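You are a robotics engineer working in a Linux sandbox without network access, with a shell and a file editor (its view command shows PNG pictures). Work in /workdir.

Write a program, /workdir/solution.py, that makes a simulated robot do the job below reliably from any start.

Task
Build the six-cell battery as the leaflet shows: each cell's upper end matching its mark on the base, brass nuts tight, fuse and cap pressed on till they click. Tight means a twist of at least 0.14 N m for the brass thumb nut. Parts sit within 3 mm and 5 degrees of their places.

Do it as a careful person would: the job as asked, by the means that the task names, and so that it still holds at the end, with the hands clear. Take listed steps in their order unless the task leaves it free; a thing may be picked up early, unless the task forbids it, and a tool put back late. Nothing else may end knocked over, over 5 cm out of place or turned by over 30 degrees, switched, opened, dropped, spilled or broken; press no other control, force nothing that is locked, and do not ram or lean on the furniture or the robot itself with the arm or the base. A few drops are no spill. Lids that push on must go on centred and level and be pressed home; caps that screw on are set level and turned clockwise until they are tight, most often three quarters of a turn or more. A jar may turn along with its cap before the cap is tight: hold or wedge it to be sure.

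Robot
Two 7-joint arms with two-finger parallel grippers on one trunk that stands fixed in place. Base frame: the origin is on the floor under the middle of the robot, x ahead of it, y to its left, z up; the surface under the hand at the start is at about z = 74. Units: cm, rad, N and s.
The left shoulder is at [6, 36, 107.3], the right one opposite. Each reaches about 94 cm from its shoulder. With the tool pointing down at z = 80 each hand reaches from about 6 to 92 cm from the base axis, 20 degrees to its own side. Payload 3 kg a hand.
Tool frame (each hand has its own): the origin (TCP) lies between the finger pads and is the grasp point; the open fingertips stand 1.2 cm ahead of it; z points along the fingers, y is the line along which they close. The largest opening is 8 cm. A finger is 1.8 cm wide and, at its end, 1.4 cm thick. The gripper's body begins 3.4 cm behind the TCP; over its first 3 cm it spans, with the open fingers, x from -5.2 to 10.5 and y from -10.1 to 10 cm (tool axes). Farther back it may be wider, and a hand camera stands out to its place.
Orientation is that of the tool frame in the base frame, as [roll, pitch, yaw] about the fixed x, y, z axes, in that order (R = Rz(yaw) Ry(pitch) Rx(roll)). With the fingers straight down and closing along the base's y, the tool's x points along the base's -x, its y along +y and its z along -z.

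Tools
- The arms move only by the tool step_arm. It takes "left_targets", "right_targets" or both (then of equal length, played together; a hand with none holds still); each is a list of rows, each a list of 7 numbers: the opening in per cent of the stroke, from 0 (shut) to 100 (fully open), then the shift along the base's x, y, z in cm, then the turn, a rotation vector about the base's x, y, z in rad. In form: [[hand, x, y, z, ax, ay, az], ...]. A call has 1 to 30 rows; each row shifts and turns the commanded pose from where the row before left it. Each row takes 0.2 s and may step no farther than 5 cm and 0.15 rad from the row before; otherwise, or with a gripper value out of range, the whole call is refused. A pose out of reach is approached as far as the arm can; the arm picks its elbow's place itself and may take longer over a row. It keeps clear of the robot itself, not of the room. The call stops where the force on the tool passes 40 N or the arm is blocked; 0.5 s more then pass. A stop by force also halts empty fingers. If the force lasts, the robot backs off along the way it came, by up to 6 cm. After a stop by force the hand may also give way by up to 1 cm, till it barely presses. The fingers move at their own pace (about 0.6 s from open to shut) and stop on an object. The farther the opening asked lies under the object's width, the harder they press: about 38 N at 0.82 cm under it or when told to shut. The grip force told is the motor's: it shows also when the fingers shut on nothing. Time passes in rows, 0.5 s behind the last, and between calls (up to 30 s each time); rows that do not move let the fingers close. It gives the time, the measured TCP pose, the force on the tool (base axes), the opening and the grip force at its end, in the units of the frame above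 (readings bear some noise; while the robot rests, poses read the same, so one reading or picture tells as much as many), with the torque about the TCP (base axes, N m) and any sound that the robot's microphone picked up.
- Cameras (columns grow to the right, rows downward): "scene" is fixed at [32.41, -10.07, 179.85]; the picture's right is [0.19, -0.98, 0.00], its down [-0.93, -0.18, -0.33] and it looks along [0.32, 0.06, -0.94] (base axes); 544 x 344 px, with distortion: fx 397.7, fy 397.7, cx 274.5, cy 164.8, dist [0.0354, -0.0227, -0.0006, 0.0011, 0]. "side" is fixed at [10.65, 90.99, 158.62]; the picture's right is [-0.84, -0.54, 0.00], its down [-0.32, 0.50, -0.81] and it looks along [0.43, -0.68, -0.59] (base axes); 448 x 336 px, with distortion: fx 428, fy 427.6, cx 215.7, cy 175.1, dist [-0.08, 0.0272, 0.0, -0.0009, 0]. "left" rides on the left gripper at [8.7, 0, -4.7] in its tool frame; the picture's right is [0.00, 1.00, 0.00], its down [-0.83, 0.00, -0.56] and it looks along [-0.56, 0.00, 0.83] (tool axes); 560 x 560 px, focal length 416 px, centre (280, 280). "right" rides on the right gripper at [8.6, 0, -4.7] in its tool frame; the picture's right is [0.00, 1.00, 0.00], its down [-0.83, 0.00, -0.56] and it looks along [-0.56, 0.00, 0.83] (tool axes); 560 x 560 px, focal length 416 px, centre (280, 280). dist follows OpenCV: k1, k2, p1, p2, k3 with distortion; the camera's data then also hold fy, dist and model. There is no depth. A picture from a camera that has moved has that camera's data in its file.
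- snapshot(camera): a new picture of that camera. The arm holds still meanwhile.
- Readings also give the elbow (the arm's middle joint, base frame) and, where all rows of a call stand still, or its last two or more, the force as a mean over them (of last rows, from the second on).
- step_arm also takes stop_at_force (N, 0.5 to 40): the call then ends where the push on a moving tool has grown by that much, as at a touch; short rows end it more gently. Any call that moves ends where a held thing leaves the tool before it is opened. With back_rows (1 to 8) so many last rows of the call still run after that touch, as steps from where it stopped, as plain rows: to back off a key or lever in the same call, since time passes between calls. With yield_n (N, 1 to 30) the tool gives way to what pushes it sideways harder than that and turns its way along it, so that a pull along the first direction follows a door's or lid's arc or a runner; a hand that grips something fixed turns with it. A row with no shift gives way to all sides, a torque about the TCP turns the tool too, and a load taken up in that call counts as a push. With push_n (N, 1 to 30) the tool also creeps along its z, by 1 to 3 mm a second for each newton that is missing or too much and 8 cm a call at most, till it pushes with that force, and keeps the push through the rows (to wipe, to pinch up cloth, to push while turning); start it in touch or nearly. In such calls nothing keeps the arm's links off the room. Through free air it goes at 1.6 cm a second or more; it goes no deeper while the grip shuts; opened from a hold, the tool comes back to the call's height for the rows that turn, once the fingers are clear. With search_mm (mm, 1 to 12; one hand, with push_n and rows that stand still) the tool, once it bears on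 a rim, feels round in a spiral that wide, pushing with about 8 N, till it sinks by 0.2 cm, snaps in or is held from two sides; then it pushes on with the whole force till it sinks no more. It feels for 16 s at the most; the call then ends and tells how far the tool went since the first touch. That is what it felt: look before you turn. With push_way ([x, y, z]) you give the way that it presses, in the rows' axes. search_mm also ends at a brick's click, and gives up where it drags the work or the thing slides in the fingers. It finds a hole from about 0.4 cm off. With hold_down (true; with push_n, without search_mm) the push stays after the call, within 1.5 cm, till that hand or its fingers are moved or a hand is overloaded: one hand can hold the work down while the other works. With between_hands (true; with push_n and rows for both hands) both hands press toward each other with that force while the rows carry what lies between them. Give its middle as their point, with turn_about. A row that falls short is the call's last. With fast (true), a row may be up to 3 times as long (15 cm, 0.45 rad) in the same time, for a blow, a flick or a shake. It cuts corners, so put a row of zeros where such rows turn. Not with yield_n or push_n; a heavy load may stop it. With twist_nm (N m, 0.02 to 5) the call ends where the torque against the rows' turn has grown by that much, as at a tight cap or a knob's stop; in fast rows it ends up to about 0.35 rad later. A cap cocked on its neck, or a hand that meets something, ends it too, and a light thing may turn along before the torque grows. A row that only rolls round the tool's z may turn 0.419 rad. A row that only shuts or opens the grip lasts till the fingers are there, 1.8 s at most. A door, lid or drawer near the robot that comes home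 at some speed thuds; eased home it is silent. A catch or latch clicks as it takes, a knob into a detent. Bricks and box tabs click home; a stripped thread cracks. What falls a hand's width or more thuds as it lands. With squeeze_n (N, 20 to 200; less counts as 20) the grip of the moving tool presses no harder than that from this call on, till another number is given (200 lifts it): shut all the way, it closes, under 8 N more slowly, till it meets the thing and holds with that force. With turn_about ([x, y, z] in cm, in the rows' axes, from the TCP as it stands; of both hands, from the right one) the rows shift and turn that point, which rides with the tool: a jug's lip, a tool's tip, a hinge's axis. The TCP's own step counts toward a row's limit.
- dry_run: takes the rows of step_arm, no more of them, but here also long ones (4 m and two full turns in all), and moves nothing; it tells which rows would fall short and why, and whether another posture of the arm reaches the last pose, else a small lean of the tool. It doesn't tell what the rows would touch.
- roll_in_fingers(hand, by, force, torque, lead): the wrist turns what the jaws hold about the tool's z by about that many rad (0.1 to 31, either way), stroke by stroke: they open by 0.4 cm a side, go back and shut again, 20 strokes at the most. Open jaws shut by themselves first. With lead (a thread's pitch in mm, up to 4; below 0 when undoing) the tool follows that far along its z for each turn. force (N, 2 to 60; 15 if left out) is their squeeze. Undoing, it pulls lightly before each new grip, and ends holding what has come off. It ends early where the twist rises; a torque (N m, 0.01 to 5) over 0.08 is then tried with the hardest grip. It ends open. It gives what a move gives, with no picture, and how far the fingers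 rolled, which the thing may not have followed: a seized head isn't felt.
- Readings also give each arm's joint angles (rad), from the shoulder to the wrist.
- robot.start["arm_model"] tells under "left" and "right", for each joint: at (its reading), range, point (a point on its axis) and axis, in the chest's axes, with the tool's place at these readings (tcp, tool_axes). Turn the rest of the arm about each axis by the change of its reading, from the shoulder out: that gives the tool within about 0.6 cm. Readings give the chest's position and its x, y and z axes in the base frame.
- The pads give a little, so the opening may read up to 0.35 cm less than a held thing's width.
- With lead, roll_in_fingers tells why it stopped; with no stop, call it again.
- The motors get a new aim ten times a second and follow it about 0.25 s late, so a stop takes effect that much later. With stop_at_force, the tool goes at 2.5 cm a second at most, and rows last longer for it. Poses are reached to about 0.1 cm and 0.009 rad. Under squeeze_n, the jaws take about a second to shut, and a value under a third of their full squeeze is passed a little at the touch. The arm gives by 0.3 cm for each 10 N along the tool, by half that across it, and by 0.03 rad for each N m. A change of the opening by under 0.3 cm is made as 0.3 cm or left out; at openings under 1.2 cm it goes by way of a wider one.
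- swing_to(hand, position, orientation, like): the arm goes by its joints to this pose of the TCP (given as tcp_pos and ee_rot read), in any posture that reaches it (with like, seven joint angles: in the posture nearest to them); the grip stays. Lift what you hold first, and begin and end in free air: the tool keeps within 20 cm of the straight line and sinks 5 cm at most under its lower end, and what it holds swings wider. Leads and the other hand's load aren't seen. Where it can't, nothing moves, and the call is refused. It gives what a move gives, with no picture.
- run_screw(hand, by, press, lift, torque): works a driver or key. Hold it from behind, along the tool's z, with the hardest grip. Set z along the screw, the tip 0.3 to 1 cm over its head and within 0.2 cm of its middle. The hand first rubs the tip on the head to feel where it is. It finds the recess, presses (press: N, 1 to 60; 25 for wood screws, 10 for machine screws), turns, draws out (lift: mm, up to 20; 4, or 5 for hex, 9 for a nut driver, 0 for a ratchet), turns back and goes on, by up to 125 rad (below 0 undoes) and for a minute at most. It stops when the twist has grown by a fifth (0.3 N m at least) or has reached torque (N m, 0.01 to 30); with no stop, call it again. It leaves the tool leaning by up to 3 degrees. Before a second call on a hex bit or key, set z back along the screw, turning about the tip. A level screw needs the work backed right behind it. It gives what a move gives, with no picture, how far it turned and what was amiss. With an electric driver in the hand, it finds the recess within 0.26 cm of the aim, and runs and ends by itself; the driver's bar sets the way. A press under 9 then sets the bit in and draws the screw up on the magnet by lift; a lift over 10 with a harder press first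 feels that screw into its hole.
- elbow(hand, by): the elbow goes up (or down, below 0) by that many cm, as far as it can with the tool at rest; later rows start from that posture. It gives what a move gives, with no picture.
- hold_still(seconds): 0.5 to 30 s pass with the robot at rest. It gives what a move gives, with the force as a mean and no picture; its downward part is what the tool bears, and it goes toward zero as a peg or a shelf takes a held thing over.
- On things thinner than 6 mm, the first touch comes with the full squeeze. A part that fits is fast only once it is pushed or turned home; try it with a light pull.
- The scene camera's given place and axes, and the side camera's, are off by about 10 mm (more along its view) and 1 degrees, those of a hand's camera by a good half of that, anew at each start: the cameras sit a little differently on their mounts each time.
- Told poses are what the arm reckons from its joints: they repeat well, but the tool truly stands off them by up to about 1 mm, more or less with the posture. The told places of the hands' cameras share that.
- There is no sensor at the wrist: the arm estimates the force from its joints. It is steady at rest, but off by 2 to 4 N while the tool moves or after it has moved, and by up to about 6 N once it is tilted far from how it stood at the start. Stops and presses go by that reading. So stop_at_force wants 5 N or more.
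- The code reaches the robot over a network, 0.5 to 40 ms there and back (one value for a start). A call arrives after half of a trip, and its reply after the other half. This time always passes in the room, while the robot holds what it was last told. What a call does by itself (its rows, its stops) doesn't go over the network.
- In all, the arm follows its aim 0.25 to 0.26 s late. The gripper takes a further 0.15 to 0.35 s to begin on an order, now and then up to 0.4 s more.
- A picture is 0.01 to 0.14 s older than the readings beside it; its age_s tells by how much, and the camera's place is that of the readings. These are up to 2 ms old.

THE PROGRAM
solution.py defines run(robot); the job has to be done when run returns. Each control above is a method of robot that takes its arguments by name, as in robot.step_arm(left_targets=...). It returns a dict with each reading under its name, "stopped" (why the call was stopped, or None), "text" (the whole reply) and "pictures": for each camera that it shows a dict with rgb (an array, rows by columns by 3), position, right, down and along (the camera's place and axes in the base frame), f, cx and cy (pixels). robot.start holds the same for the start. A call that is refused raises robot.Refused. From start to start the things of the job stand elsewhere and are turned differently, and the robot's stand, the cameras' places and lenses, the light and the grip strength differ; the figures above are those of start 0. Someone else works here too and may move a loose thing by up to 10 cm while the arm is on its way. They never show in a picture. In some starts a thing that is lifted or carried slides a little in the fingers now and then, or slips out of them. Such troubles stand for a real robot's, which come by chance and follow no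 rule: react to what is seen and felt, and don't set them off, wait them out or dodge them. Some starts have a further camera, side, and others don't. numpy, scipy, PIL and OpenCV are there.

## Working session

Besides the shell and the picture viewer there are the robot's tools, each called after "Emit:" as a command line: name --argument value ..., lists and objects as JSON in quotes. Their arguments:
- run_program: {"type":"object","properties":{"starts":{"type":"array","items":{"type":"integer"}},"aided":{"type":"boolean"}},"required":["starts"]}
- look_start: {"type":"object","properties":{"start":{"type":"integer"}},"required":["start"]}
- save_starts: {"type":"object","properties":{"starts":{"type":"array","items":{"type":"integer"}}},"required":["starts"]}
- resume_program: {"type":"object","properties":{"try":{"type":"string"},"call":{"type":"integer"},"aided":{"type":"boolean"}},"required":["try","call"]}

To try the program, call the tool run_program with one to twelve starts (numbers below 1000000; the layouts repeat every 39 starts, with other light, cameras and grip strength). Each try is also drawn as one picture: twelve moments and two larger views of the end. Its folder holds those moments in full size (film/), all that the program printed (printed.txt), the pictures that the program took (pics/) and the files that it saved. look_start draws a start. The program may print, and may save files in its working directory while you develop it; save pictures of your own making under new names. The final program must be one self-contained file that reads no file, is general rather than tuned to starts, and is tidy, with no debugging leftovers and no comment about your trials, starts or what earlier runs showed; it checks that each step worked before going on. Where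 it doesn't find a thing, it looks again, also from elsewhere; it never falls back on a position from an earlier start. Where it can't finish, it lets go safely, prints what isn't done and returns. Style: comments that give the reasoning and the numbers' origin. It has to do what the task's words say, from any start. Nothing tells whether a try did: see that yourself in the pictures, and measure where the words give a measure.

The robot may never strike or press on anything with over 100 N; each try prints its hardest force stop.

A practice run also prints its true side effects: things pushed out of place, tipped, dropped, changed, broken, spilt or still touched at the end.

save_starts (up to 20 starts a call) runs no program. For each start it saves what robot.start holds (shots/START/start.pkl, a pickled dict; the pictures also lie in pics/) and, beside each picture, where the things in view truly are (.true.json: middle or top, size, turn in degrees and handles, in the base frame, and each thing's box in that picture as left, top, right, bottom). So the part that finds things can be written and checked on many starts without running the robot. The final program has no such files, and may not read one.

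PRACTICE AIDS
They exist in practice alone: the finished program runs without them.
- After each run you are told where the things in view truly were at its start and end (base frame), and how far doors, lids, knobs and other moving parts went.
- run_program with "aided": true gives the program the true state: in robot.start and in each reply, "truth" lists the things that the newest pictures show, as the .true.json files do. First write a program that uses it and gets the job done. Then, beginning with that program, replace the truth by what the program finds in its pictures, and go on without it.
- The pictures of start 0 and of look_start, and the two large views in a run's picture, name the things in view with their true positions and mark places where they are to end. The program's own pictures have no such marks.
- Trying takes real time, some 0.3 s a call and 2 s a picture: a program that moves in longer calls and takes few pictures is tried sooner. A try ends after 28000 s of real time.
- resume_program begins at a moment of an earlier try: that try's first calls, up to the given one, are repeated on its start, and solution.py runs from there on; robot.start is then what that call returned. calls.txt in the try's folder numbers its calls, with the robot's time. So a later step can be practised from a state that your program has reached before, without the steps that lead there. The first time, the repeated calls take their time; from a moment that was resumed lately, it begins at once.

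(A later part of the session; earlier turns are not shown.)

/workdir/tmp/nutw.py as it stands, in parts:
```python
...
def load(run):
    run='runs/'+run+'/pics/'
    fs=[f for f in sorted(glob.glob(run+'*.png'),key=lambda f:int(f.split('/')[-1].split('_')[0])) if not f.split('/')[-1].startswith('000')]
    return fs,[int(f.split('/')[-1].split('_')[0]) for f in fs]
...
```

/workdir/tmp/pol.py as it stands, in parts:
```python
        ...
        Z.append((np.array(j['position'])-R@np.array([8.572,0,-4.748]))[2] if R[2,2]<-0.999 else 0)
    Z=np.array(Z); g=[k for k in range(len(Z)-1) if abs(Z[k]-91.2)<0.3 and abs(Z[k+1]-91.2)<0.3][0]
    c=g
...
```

```bash
cd /workdir; export PYTHONPATH=$PYTHONPATH:/workdir; rm -f pics/a.png pics/b.png
cat > tmp/zs.py <<'E'
import sys,glob,json,numpy as np
a=-0.5975; Rc=np.array([[np.cos(a),0,np.sin(a)],[0,1,0],[-np.sin(a),0,np.cos(a)]])@np.array([[0,-1,0],[1,0,0],[0,0,1]])
for run in sorted(glob.glob('/workdir/runs/067*')):
    fs=sorted(glob.glob(run+'/pics/*.json'),key=lambda f:int(f.split('/')[-1].split('_')[0]))[4:]
    Z=[]
    for f in fs:
        j=json.load(open(f)); R=np.column_stack([j[k] for k in ('right','down','along')])@Rc.T
        Z.append((np.array(j['position'])-R@np.array([8.572,0,-4.748]))[2] if R[2,2]<-0.999 else 0)
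    print(run[-3:],len(fs),[(fs[k].split('/')[-1][:-5],round(z,1)) for k,z in enumerate(Z) if 90<z<92.3])
E
python3 tmp/zs.py; cat runs/067_start298/printed.txt; echo ----; cat runs/067_start299/printed.txt
```

```text
291 278 [('166_left', np.float64(90.0)), ('241_right', np.float64(90.1)), ('243_right', np.float64(90.1)), ('261_right', np.float64(92.3)), ('296_right', np.float64(92.2)), ('313_right', np.float64(90.1)), ('315_right', np.float64(90.1)), ('319_right', np.float64(90.1)), ('321_right', np.float64(90.0)), ('338_right', np.float64(92.2)), ('403_right', np.float64(92.3)), ('438_left', np.float64(90.1)), ('440_left', np.float64(90.0)), ('459_left', np.float64(91.2)), ('461_left', np.float64(91.3)), ('519_left', np.float64(90.0))]
292 264 [('247_right', np.float64(90.1)), ('249_right', np.float64(90.2)), ('254_right', np.float64(90.1)), ('256_right', np.float64(90.1)), ('274_right', np.float64(92.0)), ('391_right', np.float64(90.4)), ('393_right', np.float64(90.2)), ('457_left', np.float64(90.2)), ('478_left', np.float64(91.0)), ('480_left', np.float64(91.0)), ('999_right', np.float64(90.0))]
293 290 [('238_right', np.float64(90.2)), ('240_right', np.float64(90.2)), ('257_right', np.float64(92.2)), ('292_right', np.float64(92.2)), ('308_right', np.float64(90.3)), ('310_right', np.float64(90.4)), ('361_right', np.float64(91.3)), ('443_left', np.float64(91.0)), ('445_left', np.float64(91.2)), ('543_right', np.float64(90.1)), ('545_right', np.float64(90.1)), ('558_right', np.float64(92.3)), ('560_right', np.float64(92.2))]
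294 640 [('121_right', np.float64(92.0)), ('123_right', np.float64(92.0)), ('330_left', np.float64(90.1)), ('397_right', np.float64(90.1)), ('399_right', np.float64(90.1)), ('416_right', np.float64(92.1)), ('471_right', np.float64(90.1)), ('473_right', np.float64(90.2)), ('539_right', np.float64(90.1)), ('541_right', np.float64(90.1)), ('593_left', np.float64(90.1)), ('609_left', np.float64(91.0)), ('611_left', np.float64(91.0)), ('629_left', np.float64(90.0)), ('662_left', np.float64(90.2)), ('664_left', np.float64(90.1))]
295 375 [('117_left', np.float64(92.2)), ('120_left', np.float64(92.1)), ('272_left', np.float64(90.1)), ('466_right', np.float64(90.1)), ('468_right', np.float64(90.1)), ('473_right', np.float64(90.1)), ('475_right', np.float64(90.1)), ('492_right', np.float64(92.2)), ('532_right', np.float64(91.9)), ('563_right', np.float64(92.0)), ('599_left', np.float64(92.2)), ('616_right', np.float64(90.0)), ('634_right', np.float64(92.2)), ('747_left', np.float64(91.0)), ('749_left', np.float64(91.0)), ('781_left', np.float64(92.3))]
296 264 [('233_left', np.float64(90.1)), ('289_left', np.float64(92.1)), ('361_left', np.float64(91.9)), ('384_left', np.float64(90.0)), ('433_left', np.float64(90.0)), ('453_left', np.float64(91.1)), ('455_left', np.float64(91.1)), ('472_left', np.float64(90.0)), ('474_left', np.float64(90.0)), ('490_left', np.float64(92.3)), ('492_left', np.float64(92.3)), ('1061_right', np.float64(90.0)), ('1063_right', np.float64(90.0))]
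297 292 [('121_left', np.float64(91.9)), ('123_left', np.float64(92.0)), ('323_right', np.float64(90.1)), ('325_right', np.float64(90.1)), ('330_right', np.float64(90.1)), ('350_right', np.float64(92.2)), ('426_right', np.float64(92.1)), ('484_right', np.float64(90.2)), ('486_right', np.float64(90.1)), ('531_right', np.float64(90.1)), ('533_right', np.float64(90.1)), ('551_right', np.float64(91.1)), ('553_right', np.float64(91.2)), ('595_left', np.float64(92.3)), ('597_left', np.float64(92.3)), ('1106_left', np.float64(90.1))]
298 287 [('296_right', np.float64(92.2)), ('337_right', np.float64(91.1)), ('375_right', np.float64(92.2)), ('439_right', np.float64(90.1)), ('455_right', np.float64(90.9)), ('457_right', np.float64(91.0)), ('518_left', np.float64(90.0)), ('520_left', np.float64(90.0))]
299 412 [('171_left', np.float64(90.2)), ('173_left', np.float64(90.2)), ('245_right', np.float64(90.1)), ('247_right', np.float64(90.1)), ('272_right', np.float64(92.0)), ('312_right', np.float64(92.1)), ('333_right', np.float64(90.1)), ('335_right', np.float64(90.0)), ('451_right', np.float64(90.6)), ('453_right', np.float64(90.4)), ('467_right', np.float64(91.3)), ('469_right', np.float64(91.3)), ('585_right', np.float64(90.1)), ('587_right', np.float64(90.1)), ('627_left', np.float64(90.1)), ('1460_left', np.float64(90.2)), ('1462_left', np.float64(90.3))]
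300 284 [('294_right', np.float64(90.1)), ('296_right', np.float64(90.1)), ('301_right', np.float64(90.1)), ('321_right', np.float64(92.0)), ('358_right', np.float64(92.3)), ('524_left', np.float64(91.1)), ('526_left', np.float64(91.1)), ('545_left', np.float64(90.1)), ('547_left', np.float64(90.0))]
301 302 [('163_left', np.float64(90.1)), ('165_left', np.float64(90.0)), ('214_right', np.float64(92.2)), ('266_right', np.float64(92.1)), ('303_right', np.float64(92.2)), ('336_right', np.float64(92.0)), ('450_right', np.float64(90.9)), ('452_right', np.float64(90.8)), ('473_left', np.float64(90.0)), ('510_left', np.float64(90.1)), ('512_left', np.float64(90.2))]
328 293 [('247_left', np.float64(90.0)), ('330_right', np.float64(90.1)), ('350_right', np.float64(92.1)), ('380_right', np.float64(92.1)), ('448_right', np.float64(92.3)), ('552_right', np.float64(91.1)), ('554_right', np.float64(91.1)), ('725_left', np.float64(90.0))]
Looking again, as the nut is not where it was.
The battery is built.
----
Looking again, as the contact board is no longer where it was.
Looking again, as the nut is not where it was.
Looking again, as the fuse did not stay in its place.
The battery is built.
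```

```bash
cd /workdir; export PYTHONPATH=$PYTHONPATH:/workdir
sed -i 's/abs(Z\[k\]-91.2)<0.3 and abs(Z\[k+1\]-91.2)<0.3/abs(Z[k]-91.1)<0.35 and abs(Z[k+1]-91.1)<0.35/' tmp/pol.py
python3 tmp/pol.py 067 grey && ls -la pics/a.png pics/b.png; grep -n -i "fuse" solution.py | head -60
```

```text
-rw-r--r-- 1 agent agent 2566613 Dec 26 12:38 pics/a.png
-rw-r--r-- 1 agent agent 2351388 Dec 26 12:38 pics/b.png
485:        """The ways to rest: upright, on a side, upside down. The fuse and the black holder have two like faces."""
487:            # On its side, it leans on its fuse block.
490:                 *[np.pi * EX] * (self not in (FUSE, BLACK))]
505:SOCKET_X, FUSE_X = -4.0, 3.2
509:WINDOWS = [outline(1.72, 0.95, 0, (SOCKET_X, 0)), outline(3.76, 1.52, 0, (FUSE_X, 0))]
529:    Prism('black', 3.6, 1.4, 0.2, 1.7, 0.1, (FUSE_X, 0))], 1, floor=0.3)
541:# The fuse is described lying flat, with its blades along +y; FUSE_UP stands it on its body's foot.
542:FUSE = Kind('fuse', [Prism('purple', 2.85, 1.95, 0.03, 0.87, 0.05, (0, -0.6), spacing=0.15),
544:FUSE_UP = pose(axes=turn(-np.pi / 2 * EX)) @ pose((0, -0.4, -0.45))
545:CELLS, SMALL = (PLUS, MINUS), (NUT, CAP, FUSE)
692:    if kind in (CAP, FUSE) or kind is NUT and toppled(guess):
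1095:        except self.rig.robot.Refused:
1146:        except self.rig.robot.Refused:
1212:    # The board is too thin for its edges; it is held by its fuse block, or else by its socket.
1215:            for x, widths, cost in ((FUSE_X, (1.4, 3.6), 0), (SOCKET_X, (0.84, 1.6), 1.5)) for k in range(4)],
1220:    FUSE: [*[((0, -0.35, 0.45), yaw, 2.85, 0.13, 0) for yaw in (np.pi / 2, -np.pi / 2)],
1282:    skews = SKEWS[1:None if kind in (CAP, FUSE) else 7] if skewed else SKEWS[:1]
1314:        self.upright = FUSE_UP if kind is FUSE else np.eye(4)
1315:        shape = [Prism('purple', 2.85, 0.84, 0, 1.95, 0.05)] if kind is FUSE else kind.shape
1347:         # The fuse's catch stops it 8 mm in, and the arm then gives way by up to 3 mm.
1348:         Step(FUSE, FUSE_X, 11.7, 0.3, 10.5, 14), Step(CAP, SOCKET_X, 10.8, 0.2, 10.1, 10)]
1362:        # A nut is turned by the wrist, so it needs upright fingers; a fuse lay flat, so it can't have them.
1363:        if abs(tool[2, 1]) > 0.12 or lean_of(tool) > {NUT: 4, FUSE: 72}.get(step.kind, 25) * DEG:
1365:        # Only with the camera on top are the fuse's blades and its slots both seen edge on.
1366:        if step.kind is FUSE and tool[2, 0] < 0:
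1376:            lean = 0 if step.kind is FUSE else lean_of(tool)
1628:        relief, fuse = Relief(self.room, [Part(BUILT[-1], base.pose)]), STEPS[-2]
1629:        held = Grasp(Part(FUSE, pose(TABLE * EZ)), HOLDS[FUSE][0], 23 * DEG, np.zeros(2)).held
1630:        fuse_fits = any(arm.reaches(fuse.place(base.pose, height, spin) @ inverse(held)) for arm in self.arms
1631:                        for _, spin, height in puts(arm, held, fuse, base.pose, relief))
1635:        return 10 * (len(stuck) + (not fuse_fits))
1941:        # A cell or the fuse may be partly in its hole.
1942:        hidden_by = self.bench.battery.solids(-0.06) if kind in (*CELLS, FUSE) else ()
1955:            spread = [0.03 if kind is FUSE else 0.002, 0.05, 0.2, 0.001, 0.001, 0.02 if kind.alike else 0.001]
2161:        arm, tool = self.over_battery(step, max(step.seat, 5) + 9.5, yaws=(1, 3) if kind in (FUSE, CAP) else (0, 2))
2164:        self.locate(views, Part(kind, step.place(battery.pose, step.seat)).solids(), kind in (FUSE, CAP))
2181:        x = FUSE_X if step.kind is BOARD and x > 0 else x
2183:        arm, tool = self.over_battery(step, top + TIP, yaws=(1, 3) if step.kind in (FUSE, CAP) else (0, 2), x=x)
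2200:            caught = step.kind in (FUSE, CAP) and self.rig.clicked
2202:            if seated and (caught or step.kind not in (FUSE, CAP) or force is None):
2449:            except (Trouble, ValueError, self.rig.robot.Refused) as trouble:
2461:            if step.kind is FUSE and not self.tight:
2479:            except (Trouble, ValueError, self.rig.robot.Refused) as trouble:
2488:    except (Failure, robot.Refused) as failure:
```

View /workdir/pics/a.png

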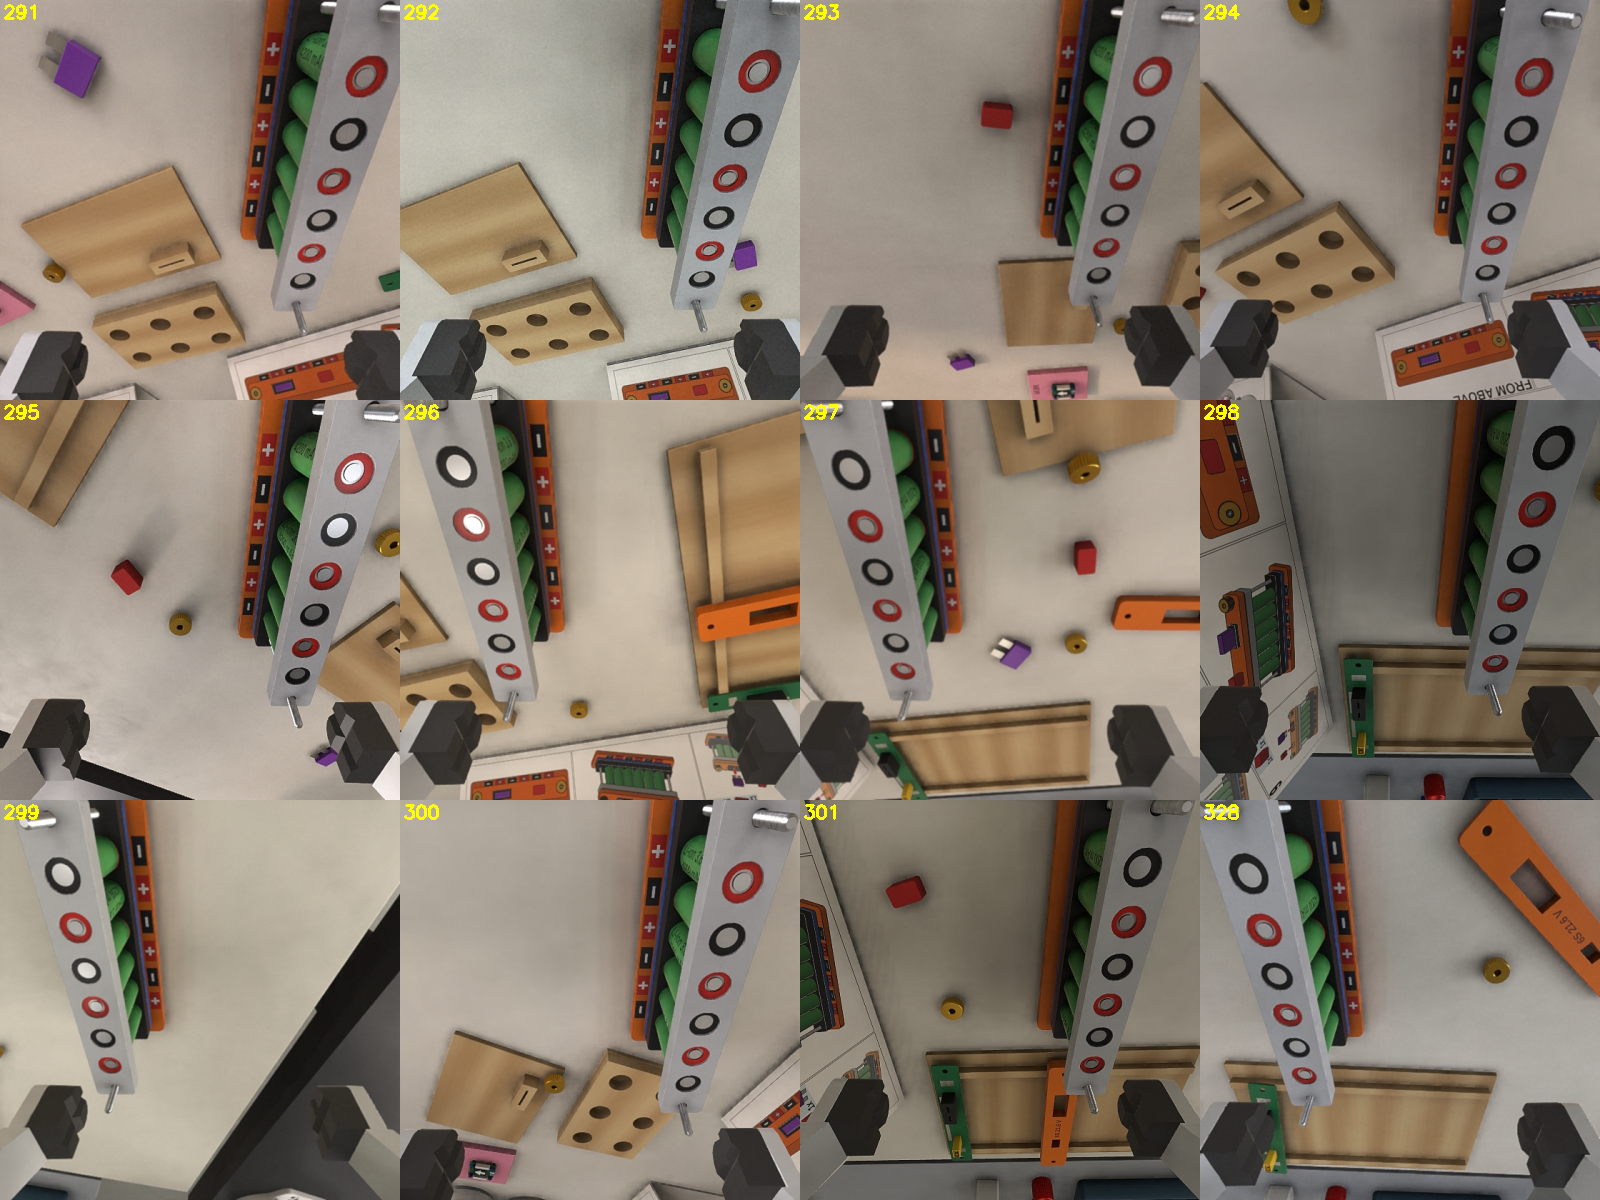

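View /workdir/pics/b.png

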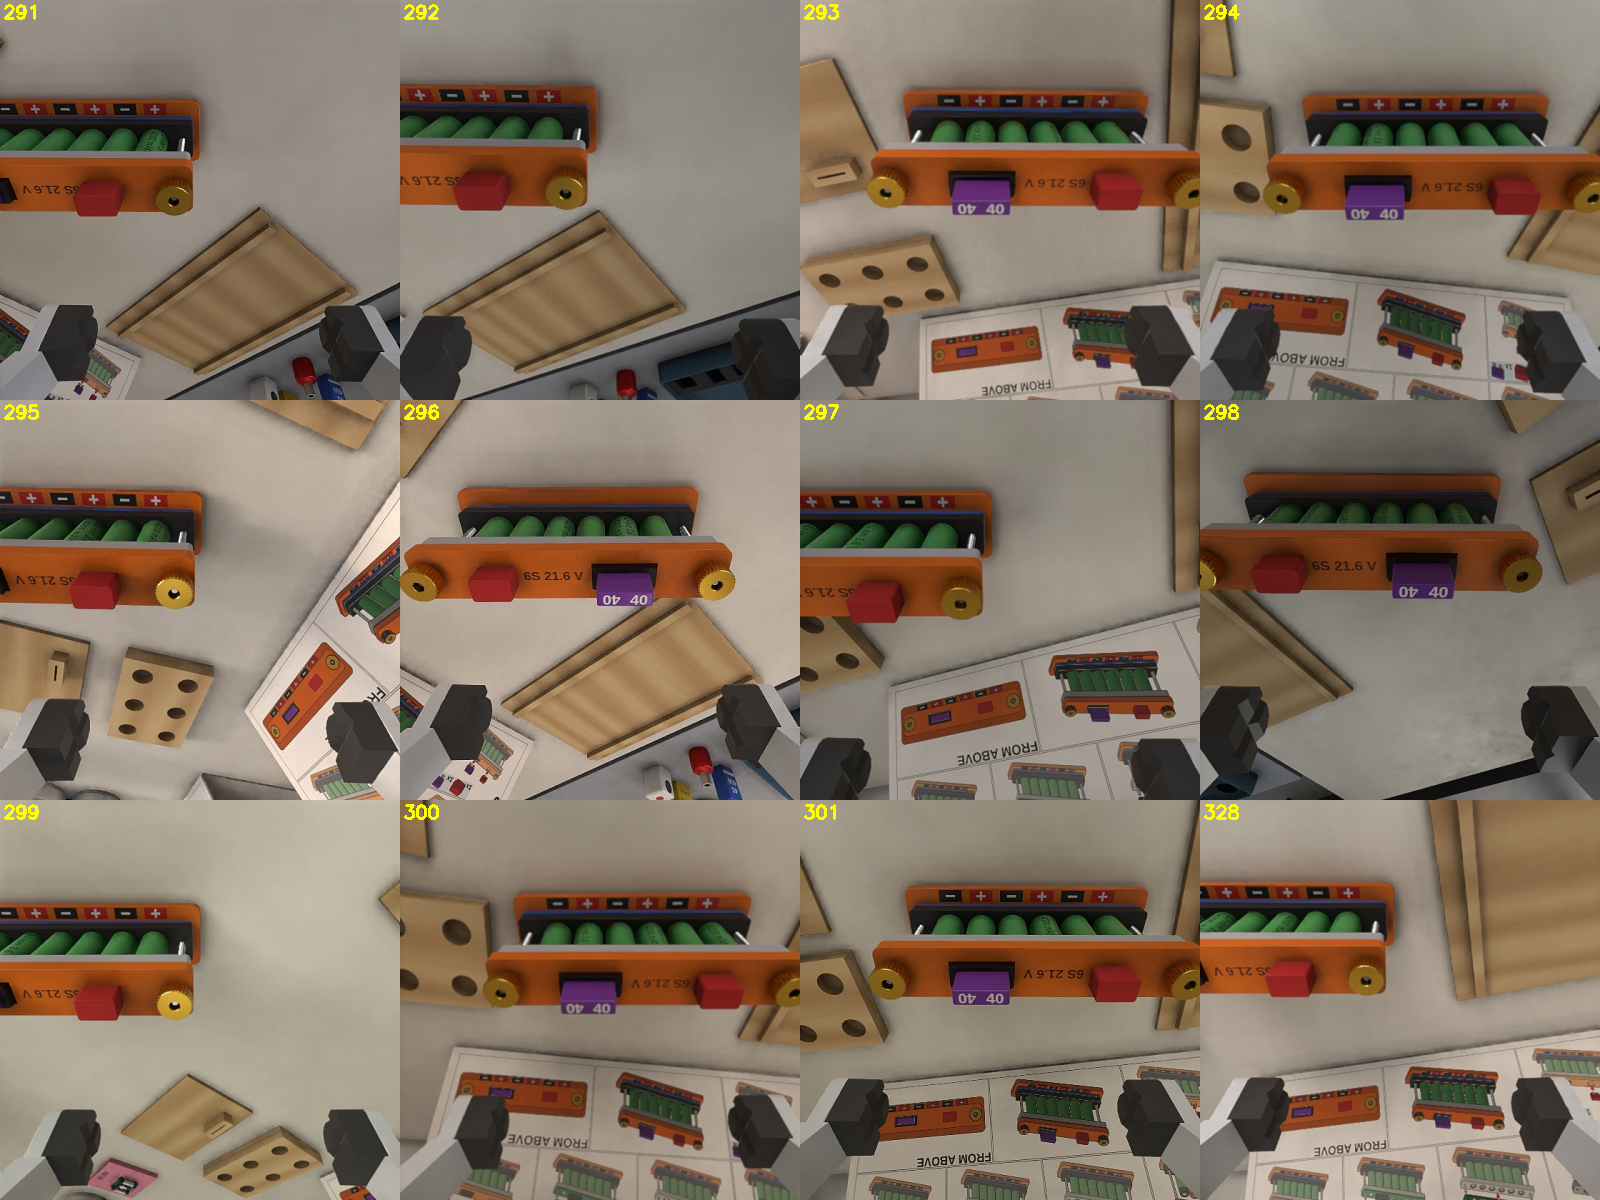

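```bash
cd /workdir; python3 - <<'E'
import cv2,numpy as np,glob
def im(r,n):
    i=cv2.imread(f'runs/067_start{r}/pics/{n}.png'); cv2.putText(i,f'{r} {n}',(3,18),0,0.6,(0,255,255),2); return i
def last(r,k):
    fs=sorted(glob.glob(f'runs/067_start{r}/pics/*.png'),key=lambda f:int(f.split('/')[-1].split('_')[0]))
    return [f.split('/')[-1][:-4] for f in fs[-k:]]
print(last(299,14))
A=np.hstack([im(298,'455_right'),im(298,'457_right'),im(298,last(298,1)[0])])
B=np.hstack([im(301,'450_right'),im(301,'452_right'),im(301,last(301,1)[0])])
cv2.imwrite('pics/c.png',np.vstack([A,B]))
L=[cv2.resize(im(299,n),(400,400),interpolation=cv2.INTER_AREA) for n in last(299,12)]
cv2.imwrite('pics/d.png',np.vstack([np.hstack(L[k:k+4]) for k in (0,4,8)]))
E
grep -n -i "click" runs/067_start299/calls.txt | head; tail -n 5 runs/067_start299/calls.txt; sed -n 2155,2225p solution.py; sed -n 2425,2500p solution.py
```

```text
['1441_right', '1446_left', '1449_left', '1453_left', '1457_left', '1460_left', '1462_left', '1464_left', '1467_left', '1470_left', '1474_left', '1476_left', '1482_left', '1484_left']
1416 1667.2 s snapshot
1417 1668.3 s step_arm
1418 1668.3 s snapshot
1419 1671.3 s step_arm
1420 1673.2 s swing_to
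            raise Trouble(f'no hand can get over the {step.kind.name}')
        return min(options, key=lambda option: option[0])[1:]

    def seen_on(self, step, proof=0.6):
        """The pose in which this step's part is seen on the battery, or None. proof scales the score asked for."""
        battery, kind = self.bench.battery, step.kind
        arm, tool = self.over_battery(step, max(step.seat, 5) + 9.5, yaws=(1, 3) if kind in (FUSE, CAP) else (0, 2))
        arm.opening = STROKE
        views = self.views_from(arm, tool, 6)
        self.locate(views, Part(kind, step.place(battery.pose, step.seat)).solids(), kind in (FUSE, CAP))
        hidden_by = [prism.solid(battery.pose, -0.06) for prism in battery.kind.shape]
        best = None, 0.0
        for z in np.arange(step.seat, step.mouth + 0.1, 0.4):
            guess = step.place(battery.pose, z)
            where, share = fit(kind.shape, views, guess, [0.1, 0.1, 0.3, 0.02, 0.05, 0.02 if kind.alike else 0.001],
                               (0.25, 0.12, 0.06), hidden_by, guess @ inverse(step.upright))
            # The battery is full of edges, so here the paint counts in full.
            best = max(best, (where, share * painted_share(kind, views, where, hidden_by)), key=lambda fit: fit[1])
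            if best[1] > 1.9 * kind.floor:
                break
        return best[0] if best[1] > proof * kind.floor else None

    def press(self, step, where, force):
        """Push a part home with the shut fingertips, a strip at its higher end."""
        feet = apply(inverse(self.bench.battery.pose), step.feet(where))
        x = 4 * np.sign(feet[feet[:, 2].argmax(), 0]) if step.kind.long else step.x
        x = FUSE_X if step.kind is BOARD and x > 0 else x
        top = max(prism.high for prism in step.shape if np.abs(prism.points[:, 0] - x).min() < 1.1)
        arm, tool = self.over_battery(step, top + TIP, yaws=(1, 3) if step.kind in (FUSE, CAP) else (0, 2), x=x)
        above = shifted(tool, (feet[:, 2].max() - step.seat + 0.8) * EZ)
        arm.opening = 0
        self.go(arm, above)
        arm.move(above, stop_at_force=8)
        arm.move(shifted(tool, -(0.03 * force + 0.1) * EZ), pace=0.2, stop_at_force=force)
        arm.move(above)

    def check(self, step):
        """Whether this step's part is in its place, after pressing it home if need be."""
        for force in (20, 28, 34, None):
            where = self.seen_on(step)
            if where is None:
                return False
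            over = self.height_of(step, where) - step.seat
            # A nut is tightened later, and the next strip pushes the link strip down. A catch takes
            # hold up to 2.5 mm over its seat, and the height is measured to a millimetre or so.
            caught = step.kind in (FUSE, CAP) and self.rig.clicked
            seated = over < {NUT: 0.42, LINK: 2.0}.get(step.kind, 0.36 if caught else 0.22)
            if seated and (caught or step.kind not in (FUSE, CAP) or force is None):
                return True
            if force and step.kind is NUT:
                self.screw_down(step, 0.25)
            elif force:
                self.press(step, where, force)
        raise Failure(f'the {step.kind.name} stays {over:.1f} cm over its seat')

    def see_nut(self, arm, guess):
        """The nut between the open fingers: the middle of its underside."""
        view = arm.look()
        where, score = confirm(NUT, [view], pose(guess), [0.2, 0.2, 0.1, 0.003, 0.003, 0.001], (0.25, 0.12, 0.05, 0.03))
        if score < 0.7 * PRESENT:
            raise Trouble('the nut is not where it was')
        # One view tells the height poorly, but the nut can't be under its seat.
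        return np.maximum(where[:3, 3], (-np.inf, -np.inf, self.bench.battery.pose[2, 3] + NUT_SEAT))

    def grip_nut(self, arm, nut, angle, squeeze):
        """Shut the fingers on the nut, with the wrist turned back for a stroke of that angle."""
        arm.move(pose(nut + NUT_GRIP, arm.aim[:3, :3]))
        arm.move(pose(nut + NUT_GRIP, arm.upright(nut, angle / 2)))
        arm.grip(0, squeeze_n=squeeze)

    def stroke(self, arm, nut, angle, pace=0.41, twist=0.3):
        self.survey([step] * self.released)
        place = apply(step.place(bench.battery.pose, step.seat), step.kind.middle)
        there = [part for part in bench.loose if part.kind is step.kind and distance(part.middle, place) < 1]
        # If a hand has just been over that place, a find elsewhere may be something else of the part's colour.
        over = self.surveys > 1 and any(distance(hand, place[:2]) < 5 for hand in hands)
        if (there or over or self.missing(step.kind)) and not (self.released or self.holder()):
            self.released = self.seen_on(step, 1.5) is not None
            bench.loose = [part for part in bench.loose if not (self.released and part in there)]
        self.stale = False

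    def persist(self, move):
        """Repeat a move until it says that it is done, looking the bench over after any trouble.

        Twenty troubles are five surveys from each of the places; more would show nothing new."""
        troubles = []
        for _ in range(100):
            try:
                if self.stale:
                    self.look_over()
                for arm in self.arms:
                    arm.straighten()
                if move():
                    return
            # A ValueError is a measurement that had nothing to go on, such as a fit with no view of its part.
            except (Trouble, ValueError, self.rig.robot.Refused) as trouble:
                self.stale = True
                troubles.append(str(trouble))
                if len(troubles) == 20:
                    break
                print(f'Looking again, as {trouble}.')
        raise Failure(troubles[-1] if troubles else 'the moves led nowhere')

    def build(self):
        self.persist(self.place_base)
        self.persist(self.clear_site)
        for step in STEPS[self.done:]:
            if step.kind is FUSE and not self.tight:
                self.tighten_nuts()
            self.persist(self.advance)

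    def withdraw(self):
        """Set down whatever a hand still holds, and take both hands well clear."""
        for attempt in range(6):
            arm = self.holder()
            try:
                if arm and attempt < 3:
                    self.set_aside(arm, None)
                elif arm:
                    # With no better spot, the part goes back to where it was taken from.
                    self.set_down(arm, arm.load.pose @ inverse(arm.held))
                else:
                    for arm in sorted(self.arms, key=lambda arm: arm.parked):
                        arm.park()
                    return
            except (Trouble, ValueError, self.rig.robot.Refused) as trouble:
                print(f'While withdrawing: {trouble}.')


def run(robot):
    job = Job(robot)
    try:
        job.build()
        print('The battery is built.')
    except (Failure, robot.Refused) as failure:
        left = [step.kind.name for step in STEPS[job.done:]] + ['tightening the nuts'] * (not job.tight)
        print(f'Stopped because {failure}. Not done: {", ".join(left)}.')
    job.withdraw()
```

View /workdir/pics/c.png

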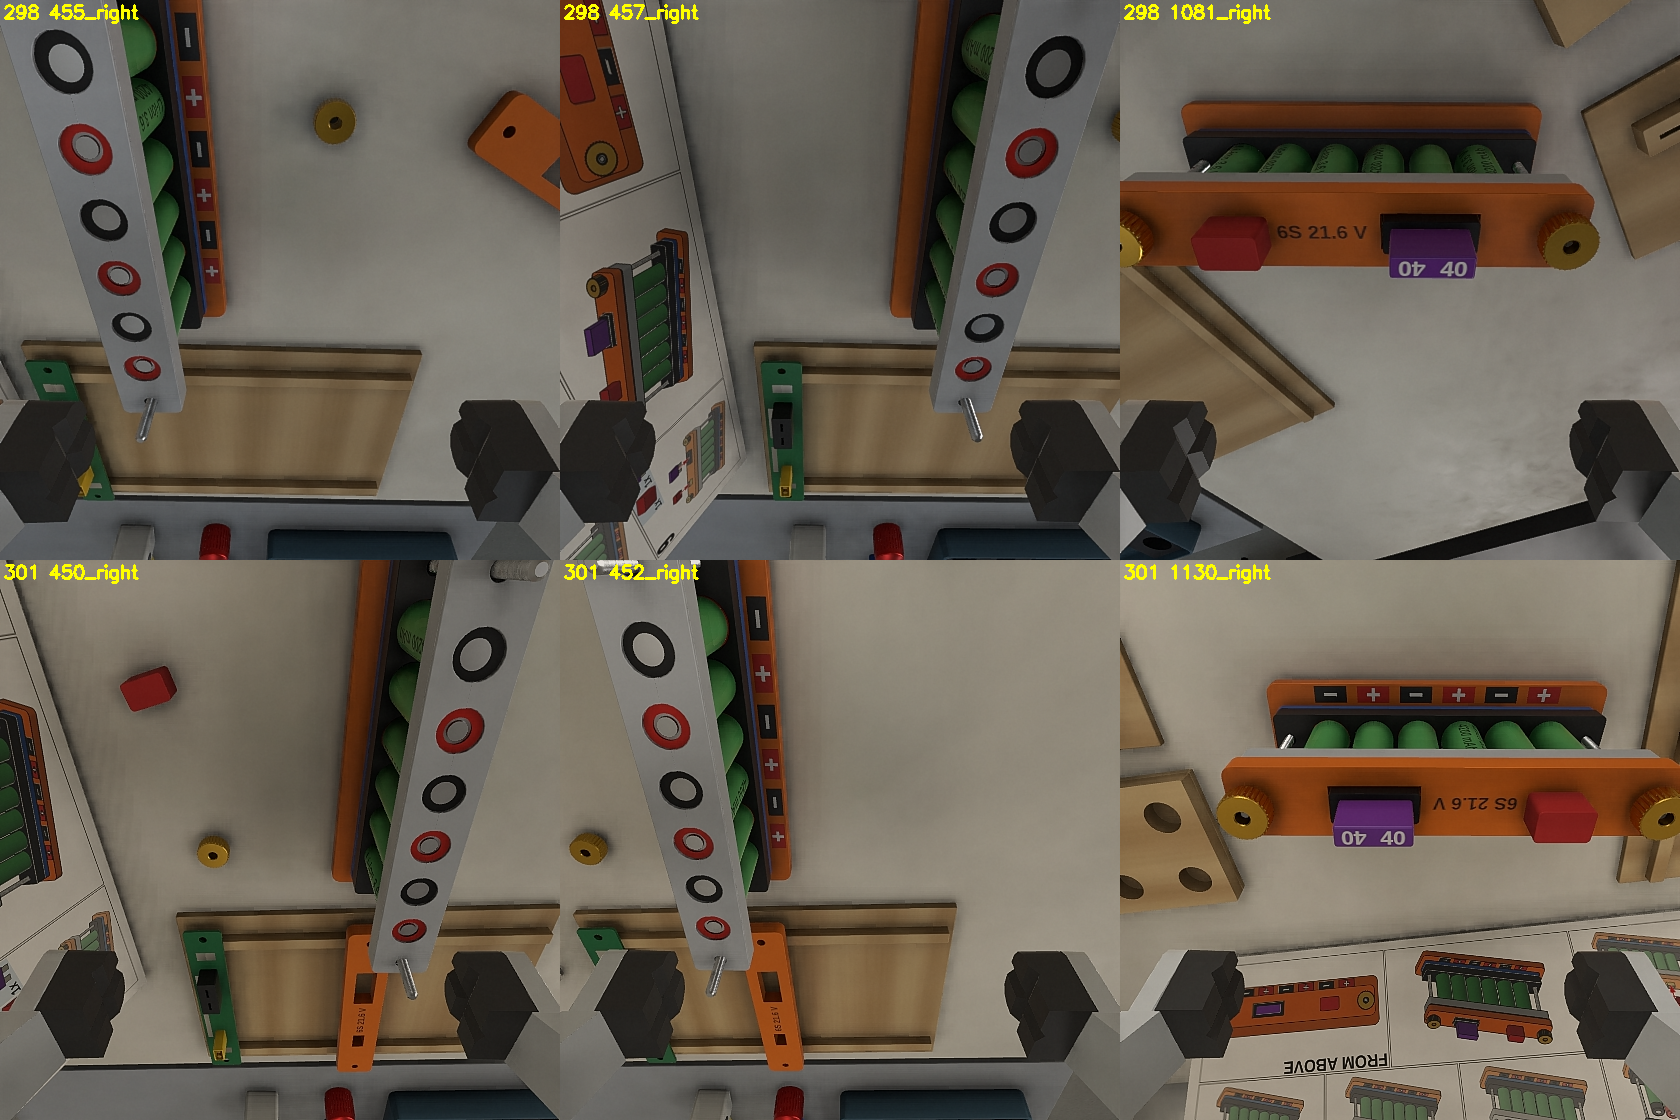

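View /workdir/pics/d.png

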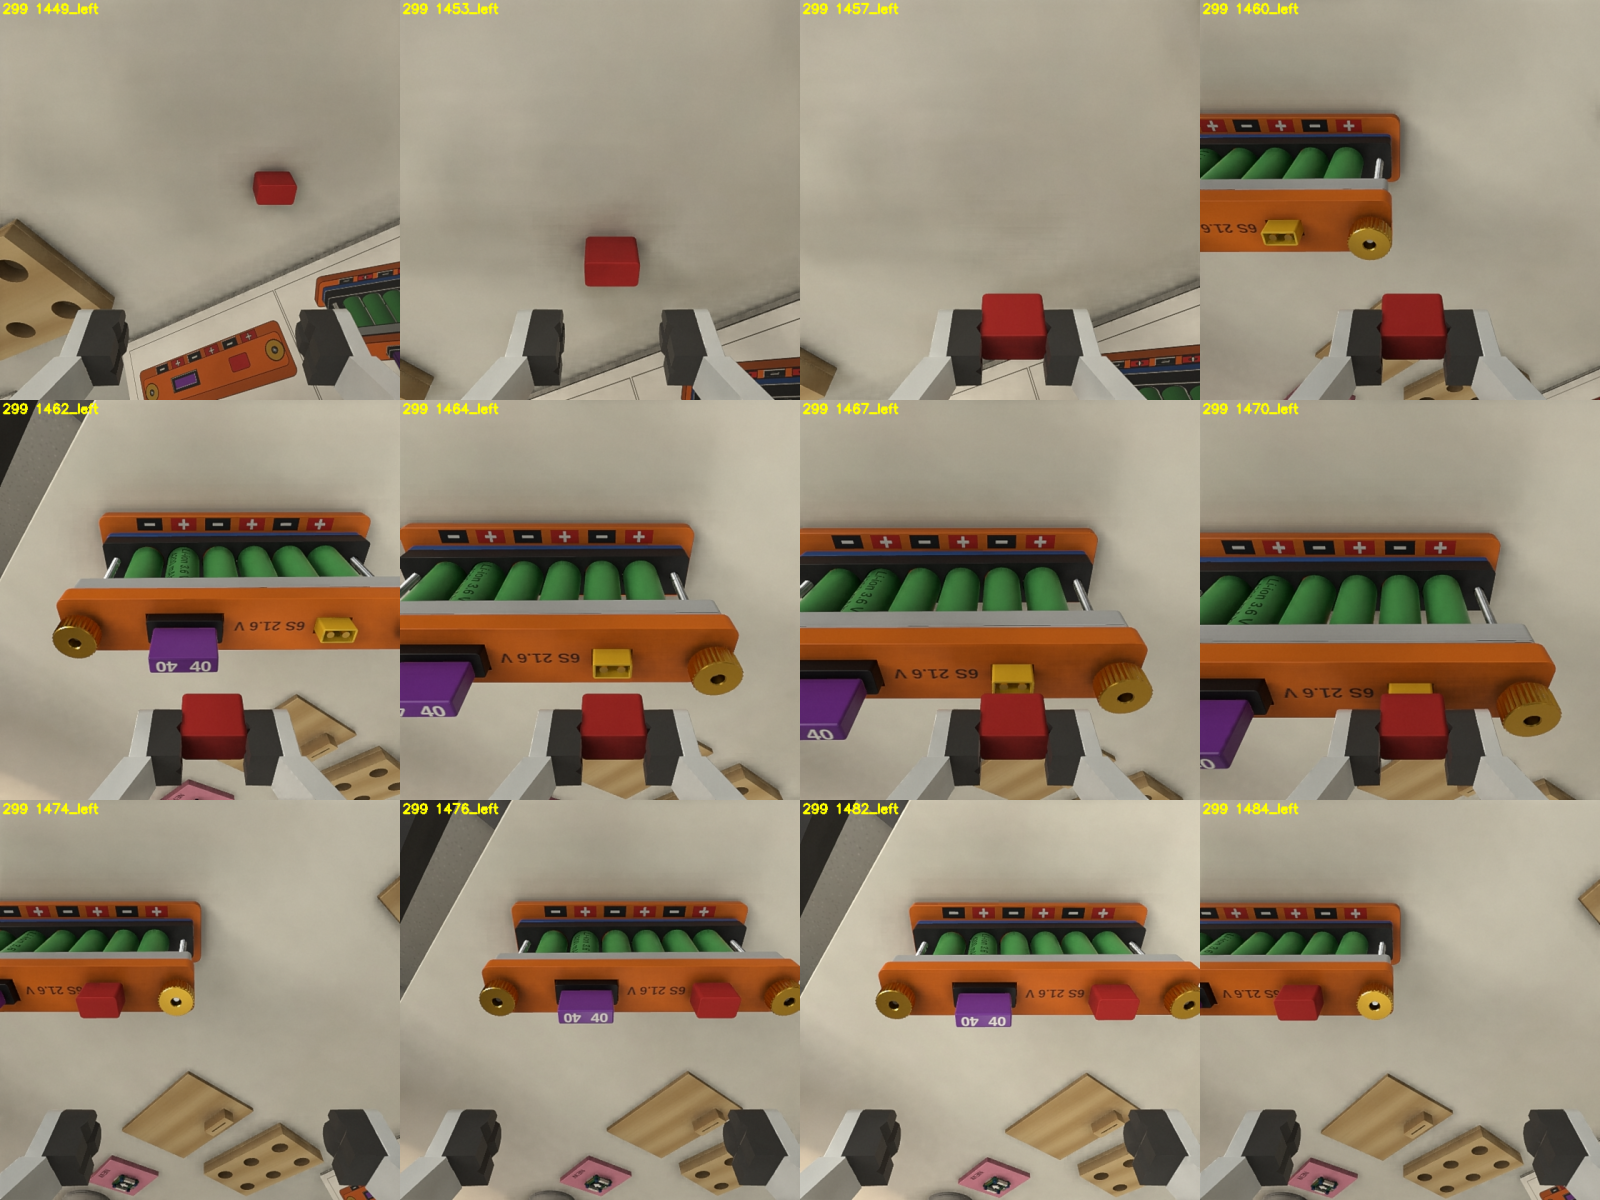

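```bash
cd /workdir; cat > tmp/tailz.py <<'E'
import sys,glob,json,numpy as np,cv2
a=-0.5975; Rc=np.array([[np.cos(a),0,np.sin(a)],[0,1,0],[-np.sin(a),0,np.cos(a)]])@np.array([[0,-1,0],[1,0,0],[0,0,1]])
for run in sorted(glob.glob('/workdir/runs/067*')):
    fs=sorted(glob.glob(run+'/pics/*.json'),key=lambda f:int(f.split('/')[-1].split('_')[0]))[4:]
    Z=[];T=[]
    for f in fs:
        j=json.load(open(f)); R=np.column_stack([j[k] for k in ('right','down','along')])@Rc.T
        Z.append((np.array(j['position'])-R@np.array([8.572,0,-4.748]))[2]); T.append(R[2,2]<-0.999)
    print(run[-3:],' '.join(f'{z:.1f}'+('' if t else '*') for z,t in zip(Z[-30:],T[-30:])))
    if run.endswith('299'):
        tilt=[k for k in range(len(fs)-130,len(fs)) if Z[k]<96]
        print([(fs[k].split('/')[-1][:-5],round(float(Z[k]),1)) for k in tilt])
        ks=[k for k in tilt if k<len(fs)-12][-40:]
        L=[]
        for k in ks:
            i=cv2.resize(cv2.imread(fs[k][:-4]+'png'),(240,240),interpolation=cv2.INTER_AREA); cv2.putText(i,fs[k].split('/')[-1][:-5],(3,14),0,0.45,(0,255,255),1); L.append(i)
        L+=[L[0]*0]*(-len(L)%8); cv2.imwrite('/workdir/pics/e.png',np.vstack([np.hstack(L[k:k+8]) for k in range(0,len(L),8)]))
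E
python3 tmp/tailz.py; grep -n "clicked" solution.py
```

```text
291 79.1* 89.0* 89.1* 88.5* 87.4* 85.9* 94.0 93.9 93.9 94.1 94.0 94.1 83.4* 82.5* 78.0* 79.5* 77.1* 84.7 84.7 78.6 79.2 89.8 89.8 87.8 86.7 85.9 93.6 93.6 93.5 93.6
292 85.4 85.5 85.5 85.5 83.8* 84.0* 78.3* 79.0* 89.0* 88.9* 88.3* 87.3* 86.2* 94.1 94.1 94.1 94.0 84.5* 84.9* 78.7 79.3 90.0 90.0 87.9 87.0 86.0 93.7 93.6 93.7 93.7
293 84.2* 78.3* 79.1* 89.1* 89.0* 88.4* 87.3* 86.2* 94.0 94.0 94.0 94.1 84.6* 84.6* 78.8* 79.4* 90.0* 89.9* 87.9* 87.1* 86.4* 90.1* 90.1* 88.1* 87.0* 86.1* 93.6 93.6 93.7 93.7
294 88.6* 87.5* 86.4* 93.9 93.9 94.1 94.1 84.7 84.7 78.7 79.2 89.8 89.9 87.9 86.8 86.3 89.9 89.9 87.9 86.8 86.4 89.9 89.9 87.8 86.9 85.9 93.6 93.7 93.6 93.5
295 85.6 85.6 85.6 85.6 84.1* 83.9* 78.4* 79.0* 89.0* 88.9* 88.3* 87.2* 86.1* 94.0 94.0 93.9 94.0 84.8* 84.7* 78.7* 79.3* 89.9* 89.9* 87.9* 87.0* 86.1* 93.6 93.6 93.5 93.6
296 83.8* 79.0* 79.6* 77.1* 84.4* 83.8* 78.3* 79.2* 89.1* 89.2* 88.7* 87.7* 86.1* 94.2 94.1 93.5 93.4 84.6 84.7 78.7 79.2 90.0 90.0 88.0 87.0 86.1 93.7 93.6 93.6 93.6
297 85.6 85.5 85.6 85.5 83.8* 83.8* 78.4* 79.1* 89.0* 89.0* 88.5* 87.5* 86.0* 94.0 94.0 94.1 94.1 84.9 84.7 78.7 79.2 90.1 90.0 88.0 87.0 86.0 93.6 93.6 93.6 93.6
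298 85.4 85.3 85.3 85.3 83.7* 83.9* 78.2* 78.9* 89.0* 89.0* 88.5* 87.4* 86.3* 93.9 93.9 93.9 93.9 84.5* 86.0* 78.6* 79.2* 89.8* 89.7* 87.8* 86.8* 85.9* 93.4 93.5 93.5 93.4
299 104.8* 104.8* 104.8* 104.8* 104.8* 104.9* 84.1* 84.3* 78.3* 79.1* 88.9* 88.8* 88.4* 87.3* 85.9* 94.2 94.1 85.0 84.9 78.8 79.3 90.2 90.3 88.2 87.3 86.3 93.9 93.9 93.6 93.6
[('1061_right', 93.5), ('1063_right', 93.4), ('1066_right', 85.4), ('1073_right', 85.3), ('1082_right', 85.4), ('1091_right', 85.5), ('1101_right', 85.5), ('1108_right', 85.5), ('1112_right', 84.2), ('1114_right', 84.1), ('1118_right', 78.4), ('1122_right', 79.0), ('1169_right', 76.9), ('1177_left', 83.9), ('1179_left', 83.8), ('1183_left', 78.3), ('1187_left', 79.0), ('1190_left', 88.9), ('1192_left', 89.1), ('1195_left', 88.3), ('1198_left', 87.2), ('1205_left', 85.5), ('1209_left', 93.9), ('1211_left', 93.8), ('1335_left', 82.4), ('1337_left', 82.8), ('1407_right', 84.1), ('1409_right', 84.3), ('1414_right', 78.3), ('1418_right', 79.1), ('1422_right', 88.9), ('1424_right', 88.8), ('1426_right', 88.4), ('1429_right', 87.3), ('1434_right', 85.9), ('1439_right', 94.2), ('1441_right', 94.1), ('1446_left', 85.0), ('1449_left', 84.9), ('1453_left', 78.8), ('1457_left', 79.3), ('1460_left', 90.2), ('1462_left', 90.3), ('1464_left', 88.2), ('1467_left', 87.3), ('1470_left', 86.3), ('1474_left', 93.9), ('1476_left', 93.9), ('1482_left', 93.6), ('1484_left', 93.6)]
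300 88.3* 87.2* 86.3* 94.0 93.9 93.9 94.0 84.7 84.6 78.7 79.1 89.7 89.7 87.7 86.7 86.2 89.7 89.7 87.8 86.7 86.2 89.8 89.9 87.8 86.8 85.9 93.5 93.5 93.6 93.6
301 86.4* 93.9 93.8 93.8 93.8 93.9 93.8 84.4* 84.5* 78.7* 79.3* 89.9* 89.9* 88.0* 87.0* 86.5* 90.0* 90.0* 88.1* 87.1* 86.5* 90.1* 90.1* 88.1* 87.1* 86.1* 93.5 93.4 93.3 93.3
328 85.5 85.5 85.5 85.5 95.6* 95.2* 78.2* 79.0* 88.9* 88.8* 88.3* 87.2* 86.2* 94.0 94.0 94.0 94.0 84.7 84.7 78.7 79.2 90.0 90.0 88.0 87.0 86.0 93.7 93.7 93.6 93.6
997:    def clicked(self):
2127:            if height < step.mouth - step.bite or self.rig.clicked:
2200:            caught = step.kind in (FUSE, CAP) and self.rig.clicked
```

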